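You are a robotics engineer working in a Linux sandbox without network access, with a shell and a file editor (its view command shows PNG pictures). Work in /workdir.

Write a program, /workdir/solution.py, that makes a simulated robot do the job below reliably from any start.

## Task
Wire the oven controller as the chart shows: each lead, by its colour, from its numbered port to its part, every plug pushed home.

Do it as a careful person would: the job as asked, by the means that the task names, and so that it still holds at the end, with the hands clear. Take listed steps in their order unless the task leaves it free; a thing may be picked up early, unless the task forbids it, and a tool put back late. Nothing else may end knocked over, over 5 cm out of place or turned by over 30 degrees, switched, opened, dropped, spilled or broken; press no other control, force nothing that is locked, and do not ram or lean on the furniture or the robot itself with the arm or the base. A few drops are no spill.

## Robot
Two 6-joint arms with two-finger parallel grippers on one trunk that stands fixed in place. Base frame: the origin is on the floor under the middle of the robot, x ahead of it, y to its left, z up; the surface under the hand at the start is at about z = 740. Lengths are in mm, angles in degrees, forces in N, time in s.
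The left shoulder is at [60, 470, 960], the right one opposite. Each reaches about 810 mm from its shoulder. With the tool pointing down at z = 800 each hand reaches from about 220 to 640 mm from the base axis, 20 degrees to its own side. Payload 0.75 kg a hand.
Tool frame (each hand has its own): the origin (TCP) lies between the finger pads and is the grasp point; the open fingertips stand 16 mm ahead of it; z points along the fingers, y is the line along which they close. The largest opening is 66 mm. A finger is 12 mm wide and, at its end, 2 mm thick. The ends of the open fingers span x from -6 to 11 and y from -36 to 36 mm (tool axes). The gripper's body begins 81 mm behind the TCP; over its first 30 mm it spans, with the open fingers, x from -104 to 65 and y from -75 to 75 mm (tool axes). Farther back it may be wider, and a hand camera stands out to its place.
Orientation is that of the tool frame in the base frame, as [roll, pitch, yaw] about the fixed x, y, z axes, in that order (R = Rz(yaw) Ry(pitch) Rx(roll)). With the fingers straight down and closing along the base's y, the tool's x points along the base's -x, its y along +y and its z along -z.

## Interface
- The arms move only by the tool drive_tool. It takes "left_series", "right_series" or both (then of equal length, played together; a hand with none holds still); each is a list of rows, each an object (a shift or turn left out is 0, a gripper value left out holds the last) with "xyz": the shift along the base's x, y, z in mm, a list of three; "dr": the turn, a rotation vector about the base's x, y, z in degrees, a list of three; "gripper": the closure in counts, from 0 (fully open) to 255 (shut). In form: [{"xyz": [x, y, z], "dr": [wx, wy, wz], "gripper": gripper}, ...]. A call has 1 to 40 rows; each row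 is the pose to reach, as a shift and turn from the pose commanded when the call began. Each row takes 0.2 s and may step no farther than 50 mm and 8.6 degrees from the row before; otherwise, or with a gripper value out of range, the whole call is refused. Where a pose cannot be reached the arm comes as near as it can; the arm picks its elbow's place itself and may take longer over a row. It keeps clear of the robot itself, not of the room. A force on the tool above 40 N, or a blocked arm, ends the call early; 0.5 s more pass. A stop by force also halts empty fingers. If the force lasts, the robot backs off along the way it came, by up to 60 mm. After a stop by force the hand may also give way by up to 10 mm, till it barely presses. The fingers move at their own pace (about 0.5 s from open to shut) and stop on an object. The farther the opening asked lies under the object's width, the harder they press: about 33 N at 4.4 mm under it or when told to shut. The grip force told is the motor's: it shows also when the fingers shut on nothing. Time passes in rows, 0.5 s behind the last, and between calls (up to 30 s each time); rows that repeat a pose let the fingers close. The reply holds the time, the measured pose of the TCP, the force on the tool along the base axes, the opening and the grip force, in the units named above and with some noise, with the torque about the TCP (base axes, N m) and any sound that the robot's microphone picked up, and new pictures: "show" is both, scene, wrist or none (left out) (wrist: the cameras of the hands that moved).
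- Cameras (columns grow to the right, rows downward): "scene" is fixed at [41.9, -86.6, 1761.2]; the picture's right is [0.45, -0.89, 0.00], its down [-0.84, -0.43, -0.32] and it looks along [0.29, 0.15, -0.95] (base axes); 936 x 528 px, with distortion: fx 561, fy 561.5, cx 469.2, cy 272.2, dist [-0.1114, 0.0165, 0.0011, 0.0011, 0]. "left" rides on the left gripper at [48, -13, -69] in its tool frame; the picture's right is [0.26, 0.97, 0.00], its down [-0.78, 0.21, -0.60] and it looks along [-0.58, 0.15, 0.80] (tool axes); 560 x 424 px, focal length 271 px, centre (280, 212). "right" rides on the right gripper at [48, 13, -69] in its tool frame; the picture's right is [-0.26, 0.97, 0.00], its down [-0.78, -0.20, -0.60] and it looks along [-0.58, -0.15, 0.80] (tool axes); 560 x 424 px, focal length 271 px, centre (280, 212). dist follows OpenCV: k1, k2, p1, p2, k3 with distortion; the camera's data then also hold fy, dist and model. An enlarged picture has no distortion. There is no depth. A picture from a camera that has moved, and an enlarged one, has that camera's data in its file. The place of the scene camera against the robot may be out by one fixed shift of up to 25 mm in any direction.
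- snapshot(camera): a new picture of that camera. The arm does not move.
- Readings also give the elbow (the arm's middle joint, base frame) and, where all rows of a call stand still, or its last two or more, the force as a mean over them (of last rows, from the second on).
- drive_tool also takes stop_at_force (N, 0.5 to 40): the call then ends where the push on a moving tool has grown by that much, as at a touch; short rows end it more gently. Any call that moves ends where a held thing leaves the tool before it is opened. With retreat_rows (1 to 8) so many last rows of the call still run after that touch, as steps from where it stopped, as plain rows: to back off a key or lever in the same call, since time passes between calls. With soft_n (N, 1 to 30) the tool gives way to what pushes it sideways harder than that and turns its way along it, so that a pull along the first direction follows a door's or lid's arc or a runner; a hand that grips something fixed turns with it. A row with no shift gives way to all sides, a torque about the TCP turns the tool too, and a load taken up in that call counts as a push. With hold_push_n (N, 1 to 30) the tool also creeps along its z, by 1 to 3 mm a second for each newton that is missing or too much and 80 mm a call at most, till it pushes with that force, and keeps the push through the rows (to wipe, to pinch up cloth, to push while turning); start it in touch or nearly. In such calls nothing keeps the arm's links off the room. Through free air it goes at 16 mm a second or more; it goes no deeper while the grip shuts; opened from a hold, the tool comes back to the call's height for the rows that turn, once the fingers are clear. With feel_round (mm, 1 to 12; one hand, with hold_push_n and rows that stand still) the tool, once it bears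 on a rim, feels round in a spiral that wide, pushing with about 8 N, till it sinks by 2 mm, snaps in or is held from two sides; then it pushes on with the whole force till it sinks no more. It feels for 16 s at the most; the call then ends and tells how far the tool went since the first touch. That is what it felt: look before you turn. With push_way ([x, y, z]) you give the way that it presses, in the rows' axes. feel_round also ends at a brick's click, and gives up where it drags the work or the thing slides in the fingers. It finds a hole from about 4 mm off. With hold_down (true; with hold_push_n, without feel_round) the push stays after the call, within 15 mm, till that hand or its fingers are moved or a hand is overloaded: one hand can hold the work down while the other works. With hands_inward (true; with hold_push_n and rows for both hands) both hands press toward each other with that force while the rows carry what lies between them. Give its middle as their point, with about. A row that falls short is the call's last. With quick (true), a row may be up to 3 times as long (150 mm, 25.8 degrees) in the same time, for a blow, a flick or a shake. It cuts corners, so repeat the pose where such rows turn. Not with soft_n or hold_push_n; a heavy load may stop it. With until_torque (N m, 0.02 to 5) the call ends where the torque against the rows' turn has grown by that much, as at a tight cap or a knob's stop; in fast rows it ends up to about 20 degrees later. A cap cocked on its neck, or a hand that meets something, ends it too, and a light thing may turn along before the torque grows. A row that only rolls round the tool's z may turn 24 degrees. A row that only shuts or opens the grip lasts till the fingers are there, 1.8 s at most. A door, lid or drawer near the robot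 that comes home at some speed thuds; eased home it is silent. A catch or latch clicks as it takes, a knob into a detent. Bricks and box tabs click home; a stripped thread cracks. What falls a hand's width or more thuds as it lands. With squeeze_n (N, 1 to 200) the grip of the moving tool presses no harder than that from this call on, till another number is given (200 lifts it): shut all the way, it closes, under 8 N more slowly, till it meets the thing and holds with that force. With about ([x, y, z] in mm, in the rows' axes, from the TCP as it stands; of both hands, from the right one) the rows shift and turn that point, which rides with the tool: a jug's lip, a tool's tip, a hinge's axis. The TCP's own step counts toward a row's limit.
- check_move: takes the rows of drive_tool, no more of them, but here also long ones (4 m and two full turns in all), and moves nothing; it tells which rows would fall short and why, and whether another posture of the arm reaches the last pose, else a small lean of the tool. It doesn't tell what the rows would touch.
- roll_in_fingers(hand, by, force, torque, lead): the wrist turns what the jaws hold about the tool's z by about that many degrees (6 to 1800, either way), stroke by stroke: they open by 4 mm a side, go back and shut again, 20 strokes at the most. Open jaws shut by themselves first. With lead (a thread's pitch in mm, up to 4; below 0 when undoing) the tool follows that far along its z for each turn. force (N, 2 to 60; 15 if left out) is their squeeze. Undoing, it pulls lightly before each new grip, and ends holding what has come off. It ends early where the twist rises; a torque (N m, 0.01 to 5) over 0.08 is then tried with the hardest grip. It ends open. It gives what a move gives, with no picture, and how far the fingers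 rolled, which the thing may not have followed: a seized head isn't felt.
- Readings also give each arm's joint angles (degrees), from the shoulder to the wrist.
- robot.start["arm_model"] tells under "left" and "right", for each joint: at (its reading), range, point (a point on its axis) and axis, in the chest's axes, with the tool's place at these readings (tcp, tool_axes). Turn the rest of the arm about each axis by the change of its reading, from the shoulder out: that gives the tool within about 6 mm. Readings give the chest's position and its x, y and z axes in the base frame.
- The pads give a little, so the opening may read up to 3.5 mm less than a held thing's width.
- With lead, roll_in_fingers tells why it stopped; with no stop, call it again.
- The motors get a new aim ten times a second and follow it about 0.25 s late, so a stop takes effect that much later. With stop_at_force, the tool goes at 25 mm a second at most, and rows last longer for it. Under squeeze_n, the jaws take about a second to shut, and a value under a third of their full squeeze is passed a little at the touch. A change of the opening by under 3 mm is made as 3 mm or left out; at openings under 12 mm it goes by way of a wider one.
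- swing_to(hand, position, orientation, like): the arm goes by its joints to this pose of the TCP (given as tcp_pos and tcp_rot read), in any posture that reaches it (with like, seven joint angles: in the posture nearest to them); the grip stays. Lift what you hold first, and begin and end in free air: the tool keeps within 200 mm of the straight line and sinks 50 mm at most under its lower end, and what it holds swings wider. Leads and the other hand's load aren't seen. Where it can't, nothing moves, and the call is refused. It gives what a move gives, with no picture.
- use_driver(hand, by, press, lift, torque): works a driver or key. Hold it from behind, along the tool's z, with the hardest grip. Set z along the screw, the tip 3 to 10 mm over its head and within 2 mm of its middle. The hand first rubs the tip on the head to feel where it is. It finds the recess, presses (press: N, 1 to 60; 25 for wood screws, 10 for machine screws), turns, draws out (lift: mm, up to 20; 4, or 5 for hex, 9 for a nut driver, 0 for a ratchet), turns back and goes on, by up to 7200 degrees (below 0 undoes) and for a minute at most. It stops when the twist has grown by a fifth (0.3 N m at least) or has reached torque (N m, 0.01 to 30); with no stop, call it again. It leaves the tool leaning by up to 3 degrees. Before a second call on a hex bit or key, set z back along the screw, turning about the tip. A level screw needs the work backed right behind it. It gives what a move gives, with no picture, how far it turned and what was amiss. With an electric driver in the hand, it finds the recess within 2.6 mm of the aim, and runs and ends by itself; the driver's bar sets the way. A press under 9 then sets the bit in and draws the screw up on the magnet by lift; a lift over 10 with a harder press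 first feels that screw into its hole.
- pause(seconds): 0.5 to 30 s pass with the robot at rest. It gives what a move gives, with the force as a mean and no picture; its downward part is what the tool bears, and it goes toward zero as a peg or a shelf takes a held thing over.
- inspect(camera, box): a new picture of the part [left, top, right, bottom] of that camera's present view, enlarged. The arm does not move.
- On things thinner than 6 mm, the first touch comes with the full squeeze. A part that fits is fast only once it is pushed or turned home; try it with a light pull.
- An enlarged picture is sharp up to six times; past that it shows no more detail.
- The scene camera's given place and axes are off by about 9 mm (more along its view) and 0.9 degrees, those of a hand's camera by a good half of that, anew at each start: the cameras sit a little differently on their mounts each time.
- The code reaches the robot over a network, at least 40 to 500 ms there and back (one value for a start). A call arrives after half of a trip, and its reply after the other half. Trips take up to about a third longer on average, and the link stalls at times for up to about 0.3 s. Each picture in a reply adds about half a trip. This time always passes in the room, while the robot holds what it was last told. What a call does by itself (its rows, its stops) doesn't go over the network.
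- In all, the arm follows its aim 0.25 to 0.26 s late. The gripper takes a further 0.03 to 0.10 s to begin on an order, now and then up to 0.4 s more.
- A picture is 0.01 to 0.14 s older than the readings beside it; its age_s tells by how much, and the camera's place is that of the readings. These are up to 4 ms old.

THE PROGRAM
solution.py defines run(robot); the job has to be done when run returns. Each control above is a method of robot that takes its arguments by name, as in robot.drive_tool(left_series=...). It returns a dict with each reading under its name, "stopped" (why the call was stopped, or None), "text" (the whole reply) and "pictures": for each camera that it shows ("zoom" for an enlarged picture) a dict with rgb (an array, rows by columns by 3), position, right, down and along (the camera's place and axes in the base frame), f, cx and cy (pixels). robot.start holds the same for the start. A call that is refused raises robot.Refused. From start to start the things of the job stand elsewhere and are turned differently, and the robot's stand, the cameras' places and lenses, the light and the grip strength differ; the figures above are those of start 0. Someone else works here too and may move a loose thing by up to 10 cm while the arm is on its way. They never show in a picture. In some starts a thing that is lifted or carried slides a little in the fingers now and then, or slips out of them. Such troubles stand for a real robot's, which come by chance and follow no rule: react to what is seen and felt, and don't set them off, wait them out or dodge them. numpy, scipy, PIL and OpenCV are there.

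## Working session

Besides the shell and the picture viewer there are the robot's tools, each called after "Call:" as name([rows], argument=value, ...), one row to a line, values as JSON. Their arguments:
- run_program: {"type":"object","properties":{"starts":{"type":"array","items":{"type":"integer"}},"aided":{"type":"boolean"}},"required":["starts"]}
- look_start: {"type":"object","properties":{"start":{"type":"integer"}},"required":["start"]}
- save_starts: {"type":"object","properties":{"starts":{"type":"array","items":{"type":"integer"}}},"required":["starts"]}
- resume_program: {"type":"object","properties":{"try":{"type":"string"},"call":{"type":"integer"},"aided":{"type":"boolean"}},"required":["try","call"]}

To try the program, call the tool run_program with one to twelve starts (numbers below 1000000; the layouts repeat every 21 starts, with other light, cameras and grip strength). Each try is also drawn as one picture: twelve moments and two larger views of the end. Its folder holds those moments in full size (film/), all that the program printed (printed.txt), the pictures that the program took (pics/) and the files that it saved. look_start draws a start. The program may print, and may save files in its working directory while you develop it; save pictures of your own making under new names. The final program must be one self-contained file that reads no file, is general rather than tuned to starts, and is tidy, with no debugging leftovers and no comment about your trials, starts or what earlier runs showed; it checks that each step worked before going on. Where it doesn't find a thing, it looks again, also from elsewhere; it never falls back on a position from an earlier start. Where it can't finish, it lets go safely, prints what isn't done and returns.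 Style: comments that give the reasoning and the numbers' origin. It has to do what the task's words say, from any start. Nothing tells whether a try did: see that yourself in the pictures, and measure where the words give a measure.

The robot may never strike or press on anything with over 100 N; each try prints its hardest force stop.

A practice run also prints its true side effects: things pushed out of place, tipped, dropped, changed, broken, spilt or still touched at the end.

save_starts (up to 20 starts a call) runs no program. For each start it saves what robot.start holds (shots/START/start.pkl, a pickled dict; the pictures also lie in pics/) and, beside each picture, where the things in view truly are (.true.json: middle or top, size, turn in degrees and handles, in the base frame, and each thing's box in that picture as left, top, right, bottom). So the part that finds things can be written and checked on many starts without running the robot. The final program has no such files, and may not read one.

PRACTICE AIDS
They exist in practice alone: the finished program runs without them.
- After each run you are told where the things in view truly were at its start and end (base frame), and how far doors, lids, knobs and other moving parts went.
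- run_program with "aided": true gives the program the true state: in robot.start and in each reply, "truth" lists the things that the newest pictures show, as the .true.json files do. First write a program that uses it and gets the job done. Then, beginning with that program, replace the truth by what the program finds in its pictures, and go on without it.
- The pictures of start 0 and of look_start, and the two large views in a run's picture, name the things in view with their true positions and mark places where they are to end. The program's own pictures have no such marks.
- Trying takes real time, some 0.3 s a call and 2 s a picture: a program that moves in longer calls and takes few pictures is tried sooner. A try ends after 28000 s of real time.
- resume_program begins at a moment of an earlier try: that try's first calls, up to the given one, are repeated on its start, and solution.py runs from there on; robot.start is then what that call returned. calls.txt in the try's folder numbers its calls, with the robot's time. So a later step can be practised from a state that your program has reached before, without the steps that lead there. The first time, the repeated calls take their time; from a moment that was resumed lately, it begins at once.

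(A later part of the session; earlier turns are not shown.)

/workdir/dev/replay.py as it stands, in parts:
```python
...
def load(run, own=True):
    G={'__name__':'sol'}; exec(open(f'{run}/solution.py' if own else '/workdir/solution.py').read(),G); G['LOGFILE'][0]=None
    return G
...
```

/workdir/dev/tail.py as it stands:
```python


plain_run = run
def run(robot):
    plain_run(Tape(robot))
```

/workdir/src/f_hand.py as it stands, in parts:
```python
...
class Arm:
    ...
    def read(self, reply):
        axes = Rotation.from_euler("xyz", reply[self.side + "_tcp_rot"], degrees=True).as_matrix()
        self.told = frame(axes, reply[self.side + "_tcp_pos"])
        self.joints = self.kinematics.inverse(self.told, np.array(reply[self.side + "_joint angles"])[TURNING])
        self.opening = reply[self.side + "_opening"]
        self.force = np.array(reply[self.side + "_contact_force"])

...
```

```bash
cd /workdir && cat > dev/t62.py <<'EOF'
import sys,glob,pickle,re
exec(open('src/a_geometry.py').read()); np.set_printoptions(suppress=True,precision=0,linewidth=200)
low=[]
for RUN in sorted(sum((glob.glob(f'runs/{p}*') for p in sys.argv[1:]),[])):
    n=-1; cmd={}; hist=[]
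    for part in sorted(glob.glob(RUN+'/tape*.pkl')):
        with open(part,'rb') as f:
            while True:
                try: name,kw,r=pickle.load(f)
                except EOFError: break
                n+=1
                if n==0:
                    for s in ('left','right'): cmd[s]=np.array(r[s+'_tcp_pos'])+(0,0,8)
                if name!='drive_tool': continue
                s='left' if 'left_series' in kw else 'right'
                row=np.array(kw[s+'_series'][-1]['xyz']); cmd[s]=cmd[s]+row
                off=cmd[s]-r[s+'_tcp_pos']-(0,0,8); F=np.array(r[s+'_contact_force']); far=np.linalg.norm(off); al=-F@off/far
                hist.append(f"{RUN[5:]} {n} {s[0]} t {r['time_s']} row {row} off {off} {far:.0f} F {F} along {al:.0f} {r.get('heard') or ''} {r['text'].splitlines()[0][:60] if 0 else ''}")
                if r['stopped'] or 'out of reach' in r['text']: cmd[s]=np.array(r[s+'_tcp_pos']); continue
                if far>28:
                    if al<3: print(*hist[-3:],sep='\n'); print(); cmd[s]=np.array(r[s+'_tcp_pos'])
                    else: low.append((far,al))
low=np.array(low); print(len(low),np.sort(low[:,1])[:20].round(1))
EOF
python3 dev/t62.py 024_ 027_ 028_ 034_ | tail -70
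```

```text
028_start128 945 l t 1315.0 row [ -2.   2. -35.] off [ 2. -4. -1.] 5 F [-3.  5.  4.] along 6  
028_start128 946 l t 1316.1 row [0. 0. 0.] off [ 2. -5. -1.] 5 F [-10.  16.   5.] along 20  
028_start128 947 l t 1317.2 row [ 1. -5. 33.] off [  3. -12.  31.] 34 F [  6. -11.  -7.] along 2  

028_start128 959 l t 1331.2 row [13. 14. -1.] off [ -0.   9. -18.] 20 F [ 10. -16.  -4.] along 3  
028_start128 960 l t 1332.5 row [13. 14. -2.] off [  0.  10. -19.] 22 F [  8. -13.  -6.] along 1  
028_start128 961 l t 1333.8 row [14. 14. -9.] off [ -0.   9. -27.] 29 F [ 0.  0. -4.] along -4  

028_start132 391 l t 532.1 row [  2.  -4. -19.] off [ 4. -5.  0.] 6 F [-9. 17.  5.] along 19  
028_start132 392 l t 533.1 row [0. 0. 0.] off [ 3. -5.  0.] 6 F [-11.  18.   5.] along 21  
028_start132 393 l t 534.3 row [-5.  2. 66.] off [ 2. -9. 26.] 28 F [  6. -13.  -7.] along 2  

028_start132 393 l t 534.3 row [-5.  2. 66.] off [ 2. -9. 26.] 28 F [  6. -13.  -7.] along 2  
028_start132 394 l t 537.7 row [-43.  79.  43.] off [ -1.   5. -17.] 18 F [  7. -12.  -5.] along -1  
028_start132 396 l t 540.3 row [ 38. 270.  -5.] off [ -0.   9. -31.] 32 F [10. -9. -5.] along -2  

028_start134 466 r t 633.6 row [3. 0. 0.] off [ 8.  3. -0.] 9 F [-20. -17.   7.] along 24  
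028_start134 467 r t 634.8 row [ 6. -1. 21.] off [14.  2. 21.] 25 F [ 9. 13. -4.] along -2  
028_start134 468 r t 635.8 row [ 5. -3.  2.] off [18. -1. 22.] 29 F [ 4. 10. -6.] along 3  

028_start134 481 r t 649.9 row [-8.  9. -1.] off [  3.  -9. -19.] 21 F [-20.  -7.   6.] along 5  
028_start134 482 r t 650.9 row [-16.  16.  -3.] off [-11.   7. -22.] 26 F [-14. -15.   2.] along -0  
028_start134 483 r t 652.0 row [0. 0. 0.] off [-14.   5. -25.] 29 F [-8. -9.  4.] along 1  

028_start134 844 l t 1147.1 row [3. 1. 1.] off [14. -3. 19.] 24 F [ 2. -6. -3.] along 0  
028_start134 845 l t 1148.2 row [3. 1. 2.] off [16. -2. 20.] 26 F [-3. -5. -1.] along 2  
028_start134 846 l t 1149.2 row [3. 1. 1.] off [19. -1. 22.] 29 F [-6. -5.  2.] along 3  

028_start134 924 r t 1262.8 row [-24. -23.  50.] off [-2. -1. -5.] 6 F [11. 11. -2.] along 3  
028_start134 926 r t 1266.6 row [  16. -413.   84.] off [ -2.  -4. -20.] 21 F [-9.  5. -3.] along -3  
028_start134 927 l t 1269.9 row [ -41. -486.  -98.] off [-18.  -2. -33.] 38 F [-6. 13.  0.] along -2  

028_start140 607 r t 799.6 row [0. 0. 0.] off [2. 6. 0.] 6 F [ -8. -21.   4.] along 22  
028_start140 608 r t 800.6 row [-1. -1. 22.] off [ 3.  9. 22.] 24 F [ 5. 15. -7.] along 0  
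028_start140 609 r t 801.6 row [-10.  10.  10.] off [ 4. 13. 25.] 29 F [ 3.  7. -7.] along 2  

028_start140 629 r t 821.2 row [  2.  -1. -19.] off [ -2. -12. -37.] 39 F [1. 3. 5.] along 6  
028_start140 630 r t 822.4 row [  2.   8. -18.] off [  1.  -5. -35.] 35 F [ -6. -10.   6.] along 4  
028_start140 631 r t 823.8 row [0. 0. 0.] off [  0.  -6. -35.] 35 F [ 2.  4. -0.] along 0  

034_start148 806 l t 1040.4 row [  4.  -2. -33.] off [ 2. -3.  7.] 8 F [-8. 24.  5.] along 7  
034_start148 807 l t 1041.6 row [0. 0. 0.] off [ 2. -2.  7.] 7 F [  4. -10.   2.] along -5  
034_start148 808 l t 1042.6 row [ 2. -2. 20.] off [ 5. -8. 34.] 35 F [  9. -30.  -7.] along -2  

034_start148 810 l t 1044.5 row [0. 0. 0.] off [ -2.   8. -41.] 41 F [-2.  5.  6.] along 5  
034_start148 811 l t 1048.3 row [158. 235.  25.] off [ -2.   9. -43.] 44 F [ 2. -2.  4.] along 5  
034_start148 813 l t 1049.5 row [13. -2.  8.] off [  1.   8. -39.] 40 F [-10.  12.   4.] along 2  

034_start149 436 r t 723.8 row [ 5.  1. 20.] off [12.  3. 21.] 24 F [ 6. 12. -5.] along -0  
034_start149 437 r t 725.1 row [ 3. -1.  0.] off [15.  2. 22.] 27 F [ 4. 11. -4.] along -0  
034_start149 438 r t 726.4 row [ 4. -3.  1.] off [19. -0. 24.] 30 F [ 2. 12. -2.] along 1  

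034_start149 450 r t 742.5 row [-10.  -3.  53.] off [-14.   9.  -9.] 19 F [ 7.  6. -9.] along -2  
034_start149 451 r t 746.0 row [-73. -37. -12.] off [-16.   3. -38.] 41 F [2. 3. 5.] along 5  
034_start149 453 r t 749.3 row [-127.  -48.   25.] off [-19.   6. -24.] 31 F [10. 11. -4.] along 1  

034_start149 928 r t 1503.7 row [ 2.  5. 61.] off [12.  3. -6.] 14 F [-2. -0. -9.] along -2  
034_start149 929 r t 1508.1 row [-22. -23.  51.] off [  6.  -2. -10.] 12 F [ 8. 12. -3.] along -4  
034_start149 931 r t 1513.1 row [  33. -450.   88.] off [  7.  -7. -28.] 29 F [-9.  5. -3.] along 0  

034_start153 413 l t 586.2 row [ -5.  -6. -20.] off [ 1. -7.  1.] 7 F [-9. 17.  5.] along 17  
034_start153 414 l t 587.3 row [0. 0. 0.] off [ 0. -5.  0.] 5 F [-0.  3.  4.] along 3  
034_start153 415 l t 588.6 row [-2.  2. 67.] off [ 2. -8. 27.] 28 F [  5. -11.  -6.] along 2  

034_start153 415 l t 588.6 row [-2.  2. 67.] off [ 2. -8. 27.] 28 F [  5. -11.  -6.] along 2  
034_start153 416 l t 592.0 row [-42.  80.  43.] off [ -0.   3. -18.] 18 F [  8. -14.  -5.] along -2  
034_start153 418 l t 594.9 row [ 32. 269.  -6.] off [  2.   8. -34.] 35 F [ 9. -7. -3.] along -2  

1397 [3. 3. 3. 3. 3. 3. 4. 4. 4. 4. 4. 4. 4. 4. 4. 4. 4. 4. 4. 4.]
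```

```bash
cd /workdir; ls; wc -l src/*; cat build.sh
```

```text
build.sh
dev
lib0.py
mont.py
pics
runs
shots
solution.py
src
start0
tmp
    90 src/a_geometry.py
   159 src/b_fitting.py
   278 src/c_models.py
   163 src/d_arms.py
    50 src/debug.py
   260 src/e_seeing.py
   324 src/f_hand.py
   351 src/g_plan.py
   440 src/h_job.py
  2115 total
#!/bin/bash
# dev build: parts + debug + a tail (default dev/tail.py records a tape)
cd /workdir; cat src/a_*.py src/debug.py src/[b-z]_*.py ${@:-dev/tail.py} > solution.py; python3 -c "import ast;ast.parse(open('solution.py').read())"
```

```bash
cd /workdir; cat src/d_arms.py
```

```text
# ---------------------------------------------------------------- the arms

TURNING = [0, 1, 3, 4, 5, 6]  # the third of the seven joint readings is fixed


class Kinematics:
    """The arm as robot.start describes it, in the base frame."""

    def __init__(self, model, chest):
        self.rest = np.array(model["at"])[TURNING]
        self.points = carry(chest, model["point"])[TURNING]
        self.axes = unit(np.array(model["axis"])[TURNING]) @ chest[:3, :3].T
        self.tool = chest @ frame(np.transpose(model["tool_axes"]), model["tcp"])
        self.shoulder = self.points[1]
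        chain = [self.shoulder, self.points[2], self.points[4], self.tool[:3, 3]]
        self.upper, self.fore, self.hand = np.linalg.norm(np.diff(chain, axis=0), axis=1)

    def forward(self, joints):
        """The tool's pose, and its change for a degree of each joint."""
        T, axes, points = np.eye(4), [], []
        for axis, point, R in zip(self.axes, self.points, turn(self.axes * (joints - self.rest)[:, None])):
            axes.append(T[:3, :3] @ axis)
            points.append(carry(T, point))
            link = pose(point - R @ point)
            link[:3, :3] = R
            T = T @ link
        T = T @ self.tool
        return T, np.vstack([np.transpose(axes), np.radians(np.cross(axes, T[:3, 3] - points)).T])

    def inverse(self, goal, joints):
        """The joint angles for goal, in the posture of the given ones."""
        for _ in range(40):
            T, slopes = self.forward(joints)
            step = np.linalg.solve(slopes.T @ slopes + 1e-3 * np.eye(6), slopes.T @ gap(goal, T))
            joints = joints + step / max(1, np.abs(step).max() / 15)
            if np.abs(step).max() < 1e-3:
                break
        return joints

    def strain(self, T):
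        """For one pose or many: 0 where it is easy, about 1 near the limits,
        infinite past them. A stretched arm reads much friction as force, and a
        straight wrist has to spin for every small move."""
        closing, fingers = T[..., :3, 1], T[..., :3, 2]
        wrist = T[..., :3, 3] - self.hand * fingers - self.shoulder
        reach = np.linalg.norm(wrist, axis=-1)
        slack, out = self.upper + self.fore - reach, unit(wrist * [1, 1, 0])
        cosine = (reach ** 2 + self.fore ** 2 - self.upper ** 2) / (2 * reach * self.fore)
        rise = (np.arcsin(wrist[..., 2] / reach) - np.arccos(np.clip(cosine, -1, 1)))[..., None]
        forearm, under = np.cos(rise) * out + np.sin(rise) * Z, np.sin(rise) * out - np.cos(rise) * Z
        bend = np.degrees(np.arccos(np.clip((forearm * fingers).sum(-1), -1, 1)))
        # The hand must not lean past the forearm, nor roll by over 162 of its 175 degrees.
        roll = (unit(np.cross(forearm, fingers)) * closing).sum(-1)
        wound = ((under * fingers).sum(-1) < -0.03) | (roll < np.cos(np.radians(162)))
        # Low down, the robot keeps the hand's body off its own stand (limits from check_move).
        stand = np.where(T[..., 2, 3] < 850, T[..., 0, 3] - 245 - 85 * fingers[..., 0] - 90 * fingers[..., 1] ** 2, np.inf)
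        strain = sum((np.maximum(0, easy - margin) / scale) ** 2
                     for margin, easy, scale in ((slack, 110, 75), (bend, 24, 12), (stand, 18, 14)))
        return np.where((slack < 22) | (reach < 170) | (bend < 14) | (stand < 3) | wound, np.inf, strain)


class Calibration:
    """A Kalman filter for where the board stands and what the readings are off by.
    For each arm it holds six steady offsets of the joints, six small ones that hold only
    near the posture of the last picture (sag and play), and a small error of the arm's seat."""

    STEADY = np.array([1.5, 1.5, 1.5, 3.0, 3.0, 3.0])  # degrees; the hand is off by 2 to 6
    LOCAL = np.array([0.05, 0.07, 0.1, 0.1, 0.1, 0.1])  # this and the next are fitted to some 400 pictures
    SEAT = np.array([0.25, 0.25, 0.25, 3.0, 3.0, 3.0])

    def __init__(self, place, heading):
        self.state = np.r_[heading, place, np.zeros(36)]
        # The scene camera places the board to about 25 mm; the table's height is given.
        spread = np.r_[2.0, 25, 25, 3, np.tile(np.r_[self.STEADY, self.LOCAL, self.SEAT], 2)]
        self.covariance = np.diag(spread ** 2)
        self.posture = {}

    @staticmethod
    def slots(side):
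        first = 4 if side == "left" else 22
        return [slice(start, start + 6) for start in range(first, first + 18, 6)]

    def board(self, side):
        """The board's pose in the base frame, as this arm has it."""
        return nudge(pose(self.state[1:4], self.state[0]), self.state[self.slots(side)[2]])

    def memory(self, side, joints):
        return np.exp(-np.linalg.norm(joints - self.posture.get(side, joints)) / 50)

    def offsets(self, side, joints):
        steady, local, _ = self.slots(side)
        return self.state[steady] + self.memory(side, joints) * self.state[local]

    def predict(self, arm):
        """The camera's pose on the board, its slopes to the state, and its covariance."""
        steady, local, seat = self.slots(arm.side)
        kept = max(self.memory(arm.side, arm.joints) - 0.01, 0)
        self.posture[arm.side] = arm.joints
        self.state[local] *= kept
        self.covariance[local] *= kept
        self.covariance[:, local] *= kept
        self.covariance[local, local] += np.diag((1 - kept ** 2) * self.LOCAL ** 2)
        camera = arm.camera()
        slopes = np.zeros((6, len(self.state)))
        for k in np.r_[:4, steady, seat]:
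            self.state[k] += 0.01
            slopes[:, k] = gap(arm.camera(), camera) / 0.01
            self.state[k] -= 0.01
        slopes[:, local] = slopes[:, steady]
        return camera, slopes, slopes @ self.covariance @ slopes.T + np.diag(np.repeat([0.03, 0.2], 3) ** 2)

    def update(self, slopes, prior, fit):
        gain = self.covariance @ slopes.T @ np.linalg.inv(prior)
        self.state += gain @ fit.x
        self.covariance -= gain @ (prior - fit.covariance) @ gain.T


class Play:
    """How far each joint trails its command. Friction holds a joint until the command
    is half a band ahead of the band's middle, which gravity shifts. And rows count from a command
    that the robot does not tell, at the start or after a stop. A Kalman filter learns the six
    middles, the six half bands and the error of that command from every free move."""

    HALF = np.array([0.17, 1.2, 0.45, 0.17, 0.19, 0.2])  # degrees, from moves to and fro
    SAG = np.array([0, 0.31, 0, 0, 0, 0])  # the shoulder's, in degrees for each mm that a degree lifts the elbow
    SCATTER = np.array([0.10, 0.13, 0.15, 0.3, 0.2, 0.35])  # what this model leaves unexplained
    MIDDLE, MEMORY = 0.3, 80.0  # degrees: how far a middle wanders, and over how long a move

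    def __init__(self):
        self.state = np.r_[np.zeros(6), self.HALF, np.zeros(6)]
        self.covariance = np.diag(np.r_[np.full(6, self.MIDDLE), 0.2 * self.HALF, np.zeros(6)] ** 2)
        self.doubt()

    @staticmethod
    def ways(step):
        """Each joint's direction; one that is as good as there rests inside its band."""
        return np.clip(step / 0.06, -1, 1)

    @staticmethod
    def shares(ways, slopes):
        """What each part of the state adds to each joint's lag."""
        return np.hstack([np.eye(6), np.eye(6) * ways, np.linalg.inv(slopes)])

    def lead(self, ways, slopes):
        return self.SAG * (slopes[5, 1] - slopes[5, 2]) + self.shares(ways, slopes) @ self.state

    def doubt(self):
        """The command may be off by about a degree and 8 mm."""
        self.covariance[12:, 12:] += np.diag(np.repeat([1.0, 8.0], 3) ** 2)

    def learn(self, ways, slopes, lags, travel):
        kept = np.r_[np.full(6, np.exp(-(travel + 1) / self.MEMORY)), np.ones(12)]
        self.state *= kept
        self.covariance = self.covariance * np.outer(kept, kept) + np.diag((1 - kept ** 2) * self.MIDDLE ** 2)
        for j in np.flatnonzero(np.abs(ways) > 0.5):
            shares = self.shares(ways, slopes)[j]
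            spread = self.covariance @ shares
            variance = shares @ spread + self.SCATTER[j] ** 2
            bound = 3 * np.sqrt(variance)  # more is a tug, not friction
            self.state += spread / variance * np.clip((lags - self.lead(ways, slopes))[j], -bound, bound)
            self.covariance -= np.outer(spread, spread) / variance
```

```bash
cd /workdir; cat src/f_hand.py
```

```text
class Trouble(Exception):
    """A step has not worked out; the plan is made anew from what is then seen."""


class HeldBack(Trouble):
    """A hand has not got where it was sent: something is in its way, or a cord is caught."""


class Arm:
    """One arm with its hand and camera. Poses are in the board's frame and true,
    that is, with the calibration's offsets taken in."""

    STIFFNESS = np.array([2.7, 4.0, 6.0, 1.1, 1.8, 1.3])  # N m a degree: the readings' torque over the joints' lag
    TRAVEL_Z = 120.0  # here the rail and the housing pass over the tallest knob

    def __init__(self, robot, side):
        self.robot, self.side, self.calibration = robot, side, None
        chest = frame(np.transpose(robot.start["chest axes"]), robot.start["chest position"])
        self.kinematics = Kinematics(robot.start["arm_model"][side], chest)
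        self.play = Play()
        self.read(robot.start)
        self.first_posture = robot.start[side + "_joint angles"]
        self.aim = self.resting_aim()  # the pose last commanded, from which the rows count
        self.first_view = View(robot.start["pictures"][side])
        self.nominal = self.mount = inv(self.told) @ self.first_view.told

    def read(self, reply):
        axes = Rotation.from_euler("xyz", reply[self.side + "_tcp_rot"], degrees=True).as_matrix()
        self.told = frame(axes, reply[self.side + "_tcp_pos"])
        self.joints = self.kinematics.inverse(self.told, np.array(reply[self.side + "_joint angles"])[TURNING])
        self.opening = reply[self.side + "_opening"]
        self.force = np.array(reply[self.side + "_contact_force"])

    def resting_aim(self):
        """The command that holds a hand at rest here, with each joint in the middle of its play."""
        slopes = self.kinematics.forward(self.joints)[1]
        return self.kinematics.forward(self.joints + self.play.lead(0, slopes))[0]

    def board(self):
        return self.calibration.board(self.side)

    def tool(self):
        true = self.joints + self.calibration.offsets(self.side, self.joints)
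        return inv(self.board()) @ self.kinematics.forward(true)[0]

    def camera(self):
        return self.tool() @ self.mount

    def joints_for(self, goal, near):
        true = self.kinematics.inverse(self.board() @ goal, near)
        return true - self.calibration.offsets(self.side, near)

    def strain(self, goal):
        return self.kinematics.strain(self.board() @ goal)

    def ways(self, start, end):
        """The way each joint turns from one pose to the other."""
        joints = self.joints_for(start, self.joints)
        return Play.ways(self.joints_for(end, joints) - joints)

    def reading(self, start, end, push):
        """The force that the motors will tell on this way: the push and their own friction."""
        slopes = self.kinematics.forward(self.joints_for(start, self.joints))[1]
        levers = np.vstack([slopes[:3], np.degrees(slopes[3:]) / 1000])
        friction = np.linalg.solve(levers.T, self.ways(start, end) * Play.HALF * self.STIFFNESS)
        return np.linalg.norm(friction[3:] + push * X)

    def holds(self):
        """The pads give, so a barrel of 14 mm reads as about 12.5."""
        return 10.5 < self.opening < 14

    def picture(self):
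        picture = self.robot.snapshot(camera=self.side)["pictures"][self.side]
        view = View(picture)
        mask_fingers(view, self.mount, self.opening)
        record(self, view, picture)
        return view

    def enlarged(self, camera, point, half):
        """A picture of what lies within half (pixels across and down) of point; camera is in the same frame."""
        middle = np.clip(self.first_view.pixels(camera, point), half, self.first_view.size - half)
        box = [int(side) for side in np.r_[middle - half, middle + half]]
        picture = self.robot.inspect(camera=self.side, box=box)["pictures"]["zoom"]
        record(self, View(picture), picture)
        return View(picture)

    def wake(self, attempt):
        """Finds the fingers and the board in a first picture; tells whether it could.
        Against a dark background the fingers show only in part, so a better view is tried first."""
        view = View(self.robot.snapshot(camera=self.side)["pictures"][self.side])
        mount, share = find_mount(view, self.nominal, self.opening, attempt)
        if share < 0.88 - 0.05 * attempt:
            return False
        self.mount = mount
        mask_fingers(view, mount, self.opening)
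        return self.locate(view, ())

    def find_held(self, colour, expected):
        """The held plug's pose in the tool's frame, from an enlarged picture of the fingertips."""
        view = self.enlarged(self.mount, expected[:3, 3], (106, 80))
        held = find_barrel(view, self.mount, colour, expected, (4, 2.5, 8),
                           lambda points: clear_of_fingers(points, self.mount[:3, 3], self.opening), 0.42)
        if held is None:
            raise Trouble(f"the {colour} plug does not sit well in the fingers")
        return held

    def locate(self, view, wired):
        """Improves the calibration with what the picture shows of the board. Tells whether it could."""
        camera, slopes, prior = self.calibration.predict(self)
        empty = [name for name in SOCKETS if name not in wired]
        start, least = np.zeros(6), 20
        if np.sqrt(np.trace(prior[:3, :3])) > 1.0:  # degrees; too vague to go for the nearest edges
            root, score = np.linalg.cholesky(prior), board_score(view, camera)
            best, _ = search(lambda z: score(z @ root.T) - 0.5 * (z ** 2).sum(1), np.ones(6),
                             [(1, 2000), (0.4, 800), (0.2, 400), (0.1, 300), (0.05, 300)])
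            start, least = root @ best, 100
        # A true match finds 85 % of the outline or more. One that has locked
        # on to neighbouring edges finds less, and is then tried from other starts.
        fits = []
        for scatter in np.random.default_rng(0).normal(size=(8, 6)) * [0.2, 0.2, 0.2, 4, 3, 3]:
            fits.append(Fit([view], lambda eye: board_outline(eye, empty), lambda x: nudge(camera, x), prior,
                            (12, 8, 5, 3, 2, 2) if fits else (7, 5, 3, 2, 2), start + scatter * bool(fits)))
            if fits[-1].share > 0.85:
                break
        fit = max(fits, key=lambda fit: fit.found)
        good = fit.found >= least and fit.share > 0.7
        log('locate', self.side, fit.x, fit.found, fit.share, good, len(fits))
        if good:
            self.calibration.update(slopes, prior, fit)
        return good

    def order(self, control, **arguments):
        try:
            reply = control(**arguments)
        except self.robot.Refused as refusal:
            raise Trouble(f"a move was refused: {refusal}") from refusal
        self.read(reply)
        return reply

    def send(self, aims, opening=None):
        """Drives through commanded poses. Gives the reply; its "stopped" tells of an early end."""
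        steps = []
        for before, aim in zip([self.aim] + aims, aims):
            change = gap(aim, before)
            count = int(max(np.linalg.norm(change[3:]) / 48, np.linalg.norm(change[:3]) / 8.3)) + 1
            steps += [nudge(before, change * k / count) for k in range(1, count + 1)]
        grip = {} if opening is None else {"gripper": int(round(255 * (1 - opening / WIDEST)))}
        for first in range(0, len(steps), 40):
            changes = [gap(step, self.aim) for step in steps[first:first + 40]]
            rows = [{"xyz": change[3:].tolist(), "dr": change[:3].tolist(), **grip} for change in changes]
            reply = self.order(self.robot.drive_tool, **{self.side + "_series": rows})
            self.aim = nudge(self.aim, changes[-1])
            log('send', self.side, len(rows), self.tool()[:3, 3], 'q', self.joints.round(), 'lag', self.kinematics.inverse(self.aim, self.joints) - self.joints, 'F', self.force, self.opening, reply['stopped'] or '', *[l for l in reply['text'].split('\n') if 'heard' in l])
            if reply["stopped"] or "out of reach" in reply["text"] or apart(self.aim, self.told) > 70:
                self.lose_aim()
                break
        return reply

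    def lose_aim(self):
        """The robot has given up the pose that was asked, so the rows count from about where the hand is."""
        self.aim = self.resting_aim()
        self.play.doubt()

    def ease_off(self):
        """Takes a push back, 12 mm of command at a time. The robot may give up a blocked pose between calls,
        without a word, and going on would then pull. A command 28 mm ahead that still holds shows as 5 N or more."""
        for _ in range(5):
            ahead = gap(self.aim, self.resting_aim())
            far = np.linalg.norm(ahead[3:])
            if far > 28 and -self.force @ ahead[3:] / far < 2:
                self.lose_aim()
            elif far > 28:
                self.send([nudge(self.aim, -ahead * 12 / far)] * 2)
        self.go(self.tool(), push=0)

    def go(self, *goals, pace=35.0, ways=None, push=None, opening=None, within=25.0):
        """Straight lines through the goals, pace mm a row, each joint commanded
        ahead by its play in the way it turns (or in the given ways). With push, a
        force along x in N, the hand is in touch with something: each joint then also gets
        the command that its share of that load bends out of it, so the hand stays in line."""
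        here, joints, aims = self.tool(), self.joints, []
        first = joints
        for goal in goals:
            change = gap(goal, here)
            count = int(max(np.linalg.norm(change[3:]) / pace, np.linalg.norm(change[:3]) / 6)) + 1
            for k in range(1, count + 1):
                before, joints = joints, self.joints_for(nudge(here, change * k / count), joints)
                turning = Play.ways((joints - before) * count) if ways is None else ways
                slopes = self.kinematics.forward(joints)[1]
                lead = self.play.lead(turning, slopes)
                if push is not None:
                    lead += np.degrees(slopes[3:].T) / 1000 @ self.board()[:3, 0] * push / self.STIFFNESS
                aims.append(self.kinematics.forward(joints + lead)[0])
            here = goal
        reply = self.send(aims + aims[-1:], opening)
        log('   miss', gap(self.tool(), here))
        if push is None:
            held_back = apart(here, self.tool()) > within
            if apart(self.aim, aims[-1]) < 0.01 and not (held_back and self.holds()):  # a cord's pull is not to be learnt
                if held_back:
                    self.play.doubt()  # it may be the play that is wrong, and not the hand that is caught
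                moved = (self.joints - first) * turning > 0.03
                lags = self.kinematics.inverse(self.aim, self.joints) - self.joints
                self.play.learn(turning if ways is None else turning * moved, slopes, lags, np.linalg.norm(joints - first))
            if held_back or reply["stopped"]:
                raise HeldBack(f"the {self.side} hand was held back")
        return reply

    def creep(self, *goals, within=10.0):
        """A call for each 20 mm, so that a cord drawing taut is felt before
        it is tugged. The hand then goes back the way it came."""
        trail = [self.tool()]
        try:
            for goal in goals:
                start, change = trail[-1], gap(goal, trail[-1])
                count = int(np.linalg.norm(change[3:]) / 20) + 1
                for k in range(1, count + 1):
                    trail.append(nudge(start, change * k / count))
                    self.go(trail[-1], within=within)
        except HeldBack:
            self.go(*trail[-2::-1])
            raise

    def facing(self, place):
        """The level way from the shoulder to place, and its heading."""
        way = unit((place - carry(inv(self.board()), self.kinematics.shoulder)) * [1, 1, 0])
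        return way, np.degrees(np.arctan2(way[..., 1], way[..., 0]))

    def unwind(self):
        """No straight line brings back a wrist that has flipped over or run up against a stop.
        Shoulder and elbow then lift the hand into free air, where it swings to the posture that it began in."""
        twist, bend, roll = self.joints[3:]
        if self.holds() or bend > 0 and abs(twist) < 110 and abs(roll) < 170:
            return
        place = np.array([-170, self.tool()[1, 3], 280])  # clear of the board and of the trunk
        goal = hand_pose(place, self.facing(place)[1])
        eased = self.joints * [1, 1, 1, 0.9, 1, 0.85]  # off the stops
        raised = np.r_[self.joints_for(goal, np.take(self.first_posture, TURNING))[:3], eased[3:]]
        self.send([self.kinematics.forward(joints)[0] for joints in np.linspace(eased, raised, 15)])
        log('RAISED', self.side, self.tool()[:3, 3], self.joints.round())
        if self.tool()[2, 3] < 220:
            raise HeldBack(f"the {self.side} hand does not rise")
        goal = self.board() @ goal
        self.order(self.robot.swing_to, hand=self.side, position=goal[:3, 3].tolist(), like=list(self.first_posture),
                   orientation=Rotation.from_matrix(goal[:3, :3]).as_euler("xyz", degrees=True).tolist())
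        log('UNWIND', self.side, self.tool()[:3, 3], self.joints.round())
        self.lose_aim()

    def travel(self, goal, opening=None, wary=False):
        """Up, across and down to goal. A long turn goes by way of facing outward,
        as the other way round would wind the wrist up."""
        self.unwind()
        start, end = (shifted(T, max(self.TRAVEL_Z - T[2, 3], 0) * Z) for T in (self.tool(), goal))
        first, last = (wrapped(heading_of(T @ FINGERS_DOWN) - self.facing(T[:3, 3])[1]) for T in (start, end))
        between = spaced([*start[:3, 3], first], [*end[:3, 3], last], int(abs(last - first) / 100))
        way = [start, *(hand_pose(place, self.facing(place)[1] + turned) for *place, turned in between), end]
        way = [T for T in way if min(np.abs(gap(T, other)).max() for other in (self.tool(), goal)) > 10]
        if wary:
            self.creep(*way, goal)
        else:
            self.go(*way, goal, pace=45, opening=opening)

    def outlook(self, place, height):
        """A pose from which place shows in the half of the picture that the fingers
        leave free: between straight under the camera and 35 degrees ahead."""
        way, heading = self.facing(place)
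        poses = []
        for back, lean in ((0.2, 0), (0.4, 0), (0.6, 8), (0.8, 15), (1.1, 25)):
            x, y, _ = place - back * height * way
            poses.append(hand_pose((min(x, -45), y, height), heading, lean))
        return poses[np.argmin(self.strain(np.array(poses)) + 0.3 * np.arange(len(poses)))]

    def aloft(self, y, x, z, lean):
        """A pose high over the table that faces outward and leans about so far, as the arm's reach allows."""
        place, leans = np.array([x, y, z], float), np.arange(0, 91, 10)
        poses = np.array([hand_pose(place, self.facing(place)[1], each) for each in leans])
        return poses[np.argmin(self.strain(poses) + ((leans - lean) / 40) ** 2)]

    def open_to(self, opening):
        self.send([self.aim], opening)


class Stroke:
    """The hand's way as it pushes a plug in. mouth is the plug's pose at depth 0, hold the tool's in the plug's frame.

    An elbow that stretches adds 20 N or more of friction to the force reading, which would trip the 40 N stop.
    So once the pin is guided, the hand swings a little about the plug, just so that the elbow bends instead."""

    GUIDED, END = 13.0, HOME + 4  # depths; the hand goes past home if the plug slides in the fingers
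    TWIST = 1.5  # degrees a step: enough to keep all joints sliding, so that their friction does not swallow the push

    def __init__(self, arm, mouth, hold):
        self.arm, self.mouth, self.hold = arm, mouth, hold
        self.pads = carry(hold, ((TIP_FRONT + TIP_BACK) / 2, 0, TIP_Z - 4))[0] * X
        self.twist = 0.0
        self.swing = min(product((0, -0.25, 0.25, -0.5, 0.5), (0, 0.2, 0.42)), key=self.price)  # roll and pitch, degrees a mm
        self.twist_step = min((-self.TWIST, self.TWIST),
                              key=lambda twist: arm.reading(self.tool_at(20), self.tool_at(21, 2 * twist), 20))
        log('swing', self.swing, arm.reading(self.tool_at(20), self.tool_at(HOME), 20))

    def bend(self, twist, swing=None):
        """The wrist's bend at the stroke's end. Near zero the wrist would flip over."""
        return self.arm.joints_for(self.tool_at(self.END, twist, swing), self.arm.joints)[4]

    def price(self, swing):
        """The force reading with this swing, and a surcharge in N: any swing loads the pin sideways."""
        reading = self.arm.reading(self.tool_at(20, 0, swing), self.tool_at(HOME, 0, swing), 20)
        return reading + 4 * abs(swing[0]) + 12 * swing[1] + 5 * max(0, 13 - self.bend(0, swing))

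    def depth(self):
        return carry(inv(self.mouth) @ self.arm.tool() @ inv(self.hold), self.pads)[0] - self.pads[0]

    def tool_at(self, depth, twist=0.0, swing=None):
        """The tool's pose with the plug so deep, and twisted on by so much more."""
        roll, pitch = np.multiply(swing or self.swing, max(0, depth - self.GUIDED))
        turned = pose(depth * X + self.pads, pitch=pitch, roll=roll + self.twist + twist)
        return self.mouth @ turned @ pose(-self.pads) @ self.hold

    def go_to(self, depth, force=None, twisting=False):
        twist = self.twist_step * twisting
        self.twist += twist
        ahead = 1 if depth > self.GUIDED else -1  # the joints' ways are taken on this side of where the swing begins
        ways = ahead * self.arm.ways(self.tool_at(depth), self.tool_at(depth + 10 * ahead, 7 * twist))
        return self.arm.go(self.tool_at(depth), ways=ways, push=force)
```

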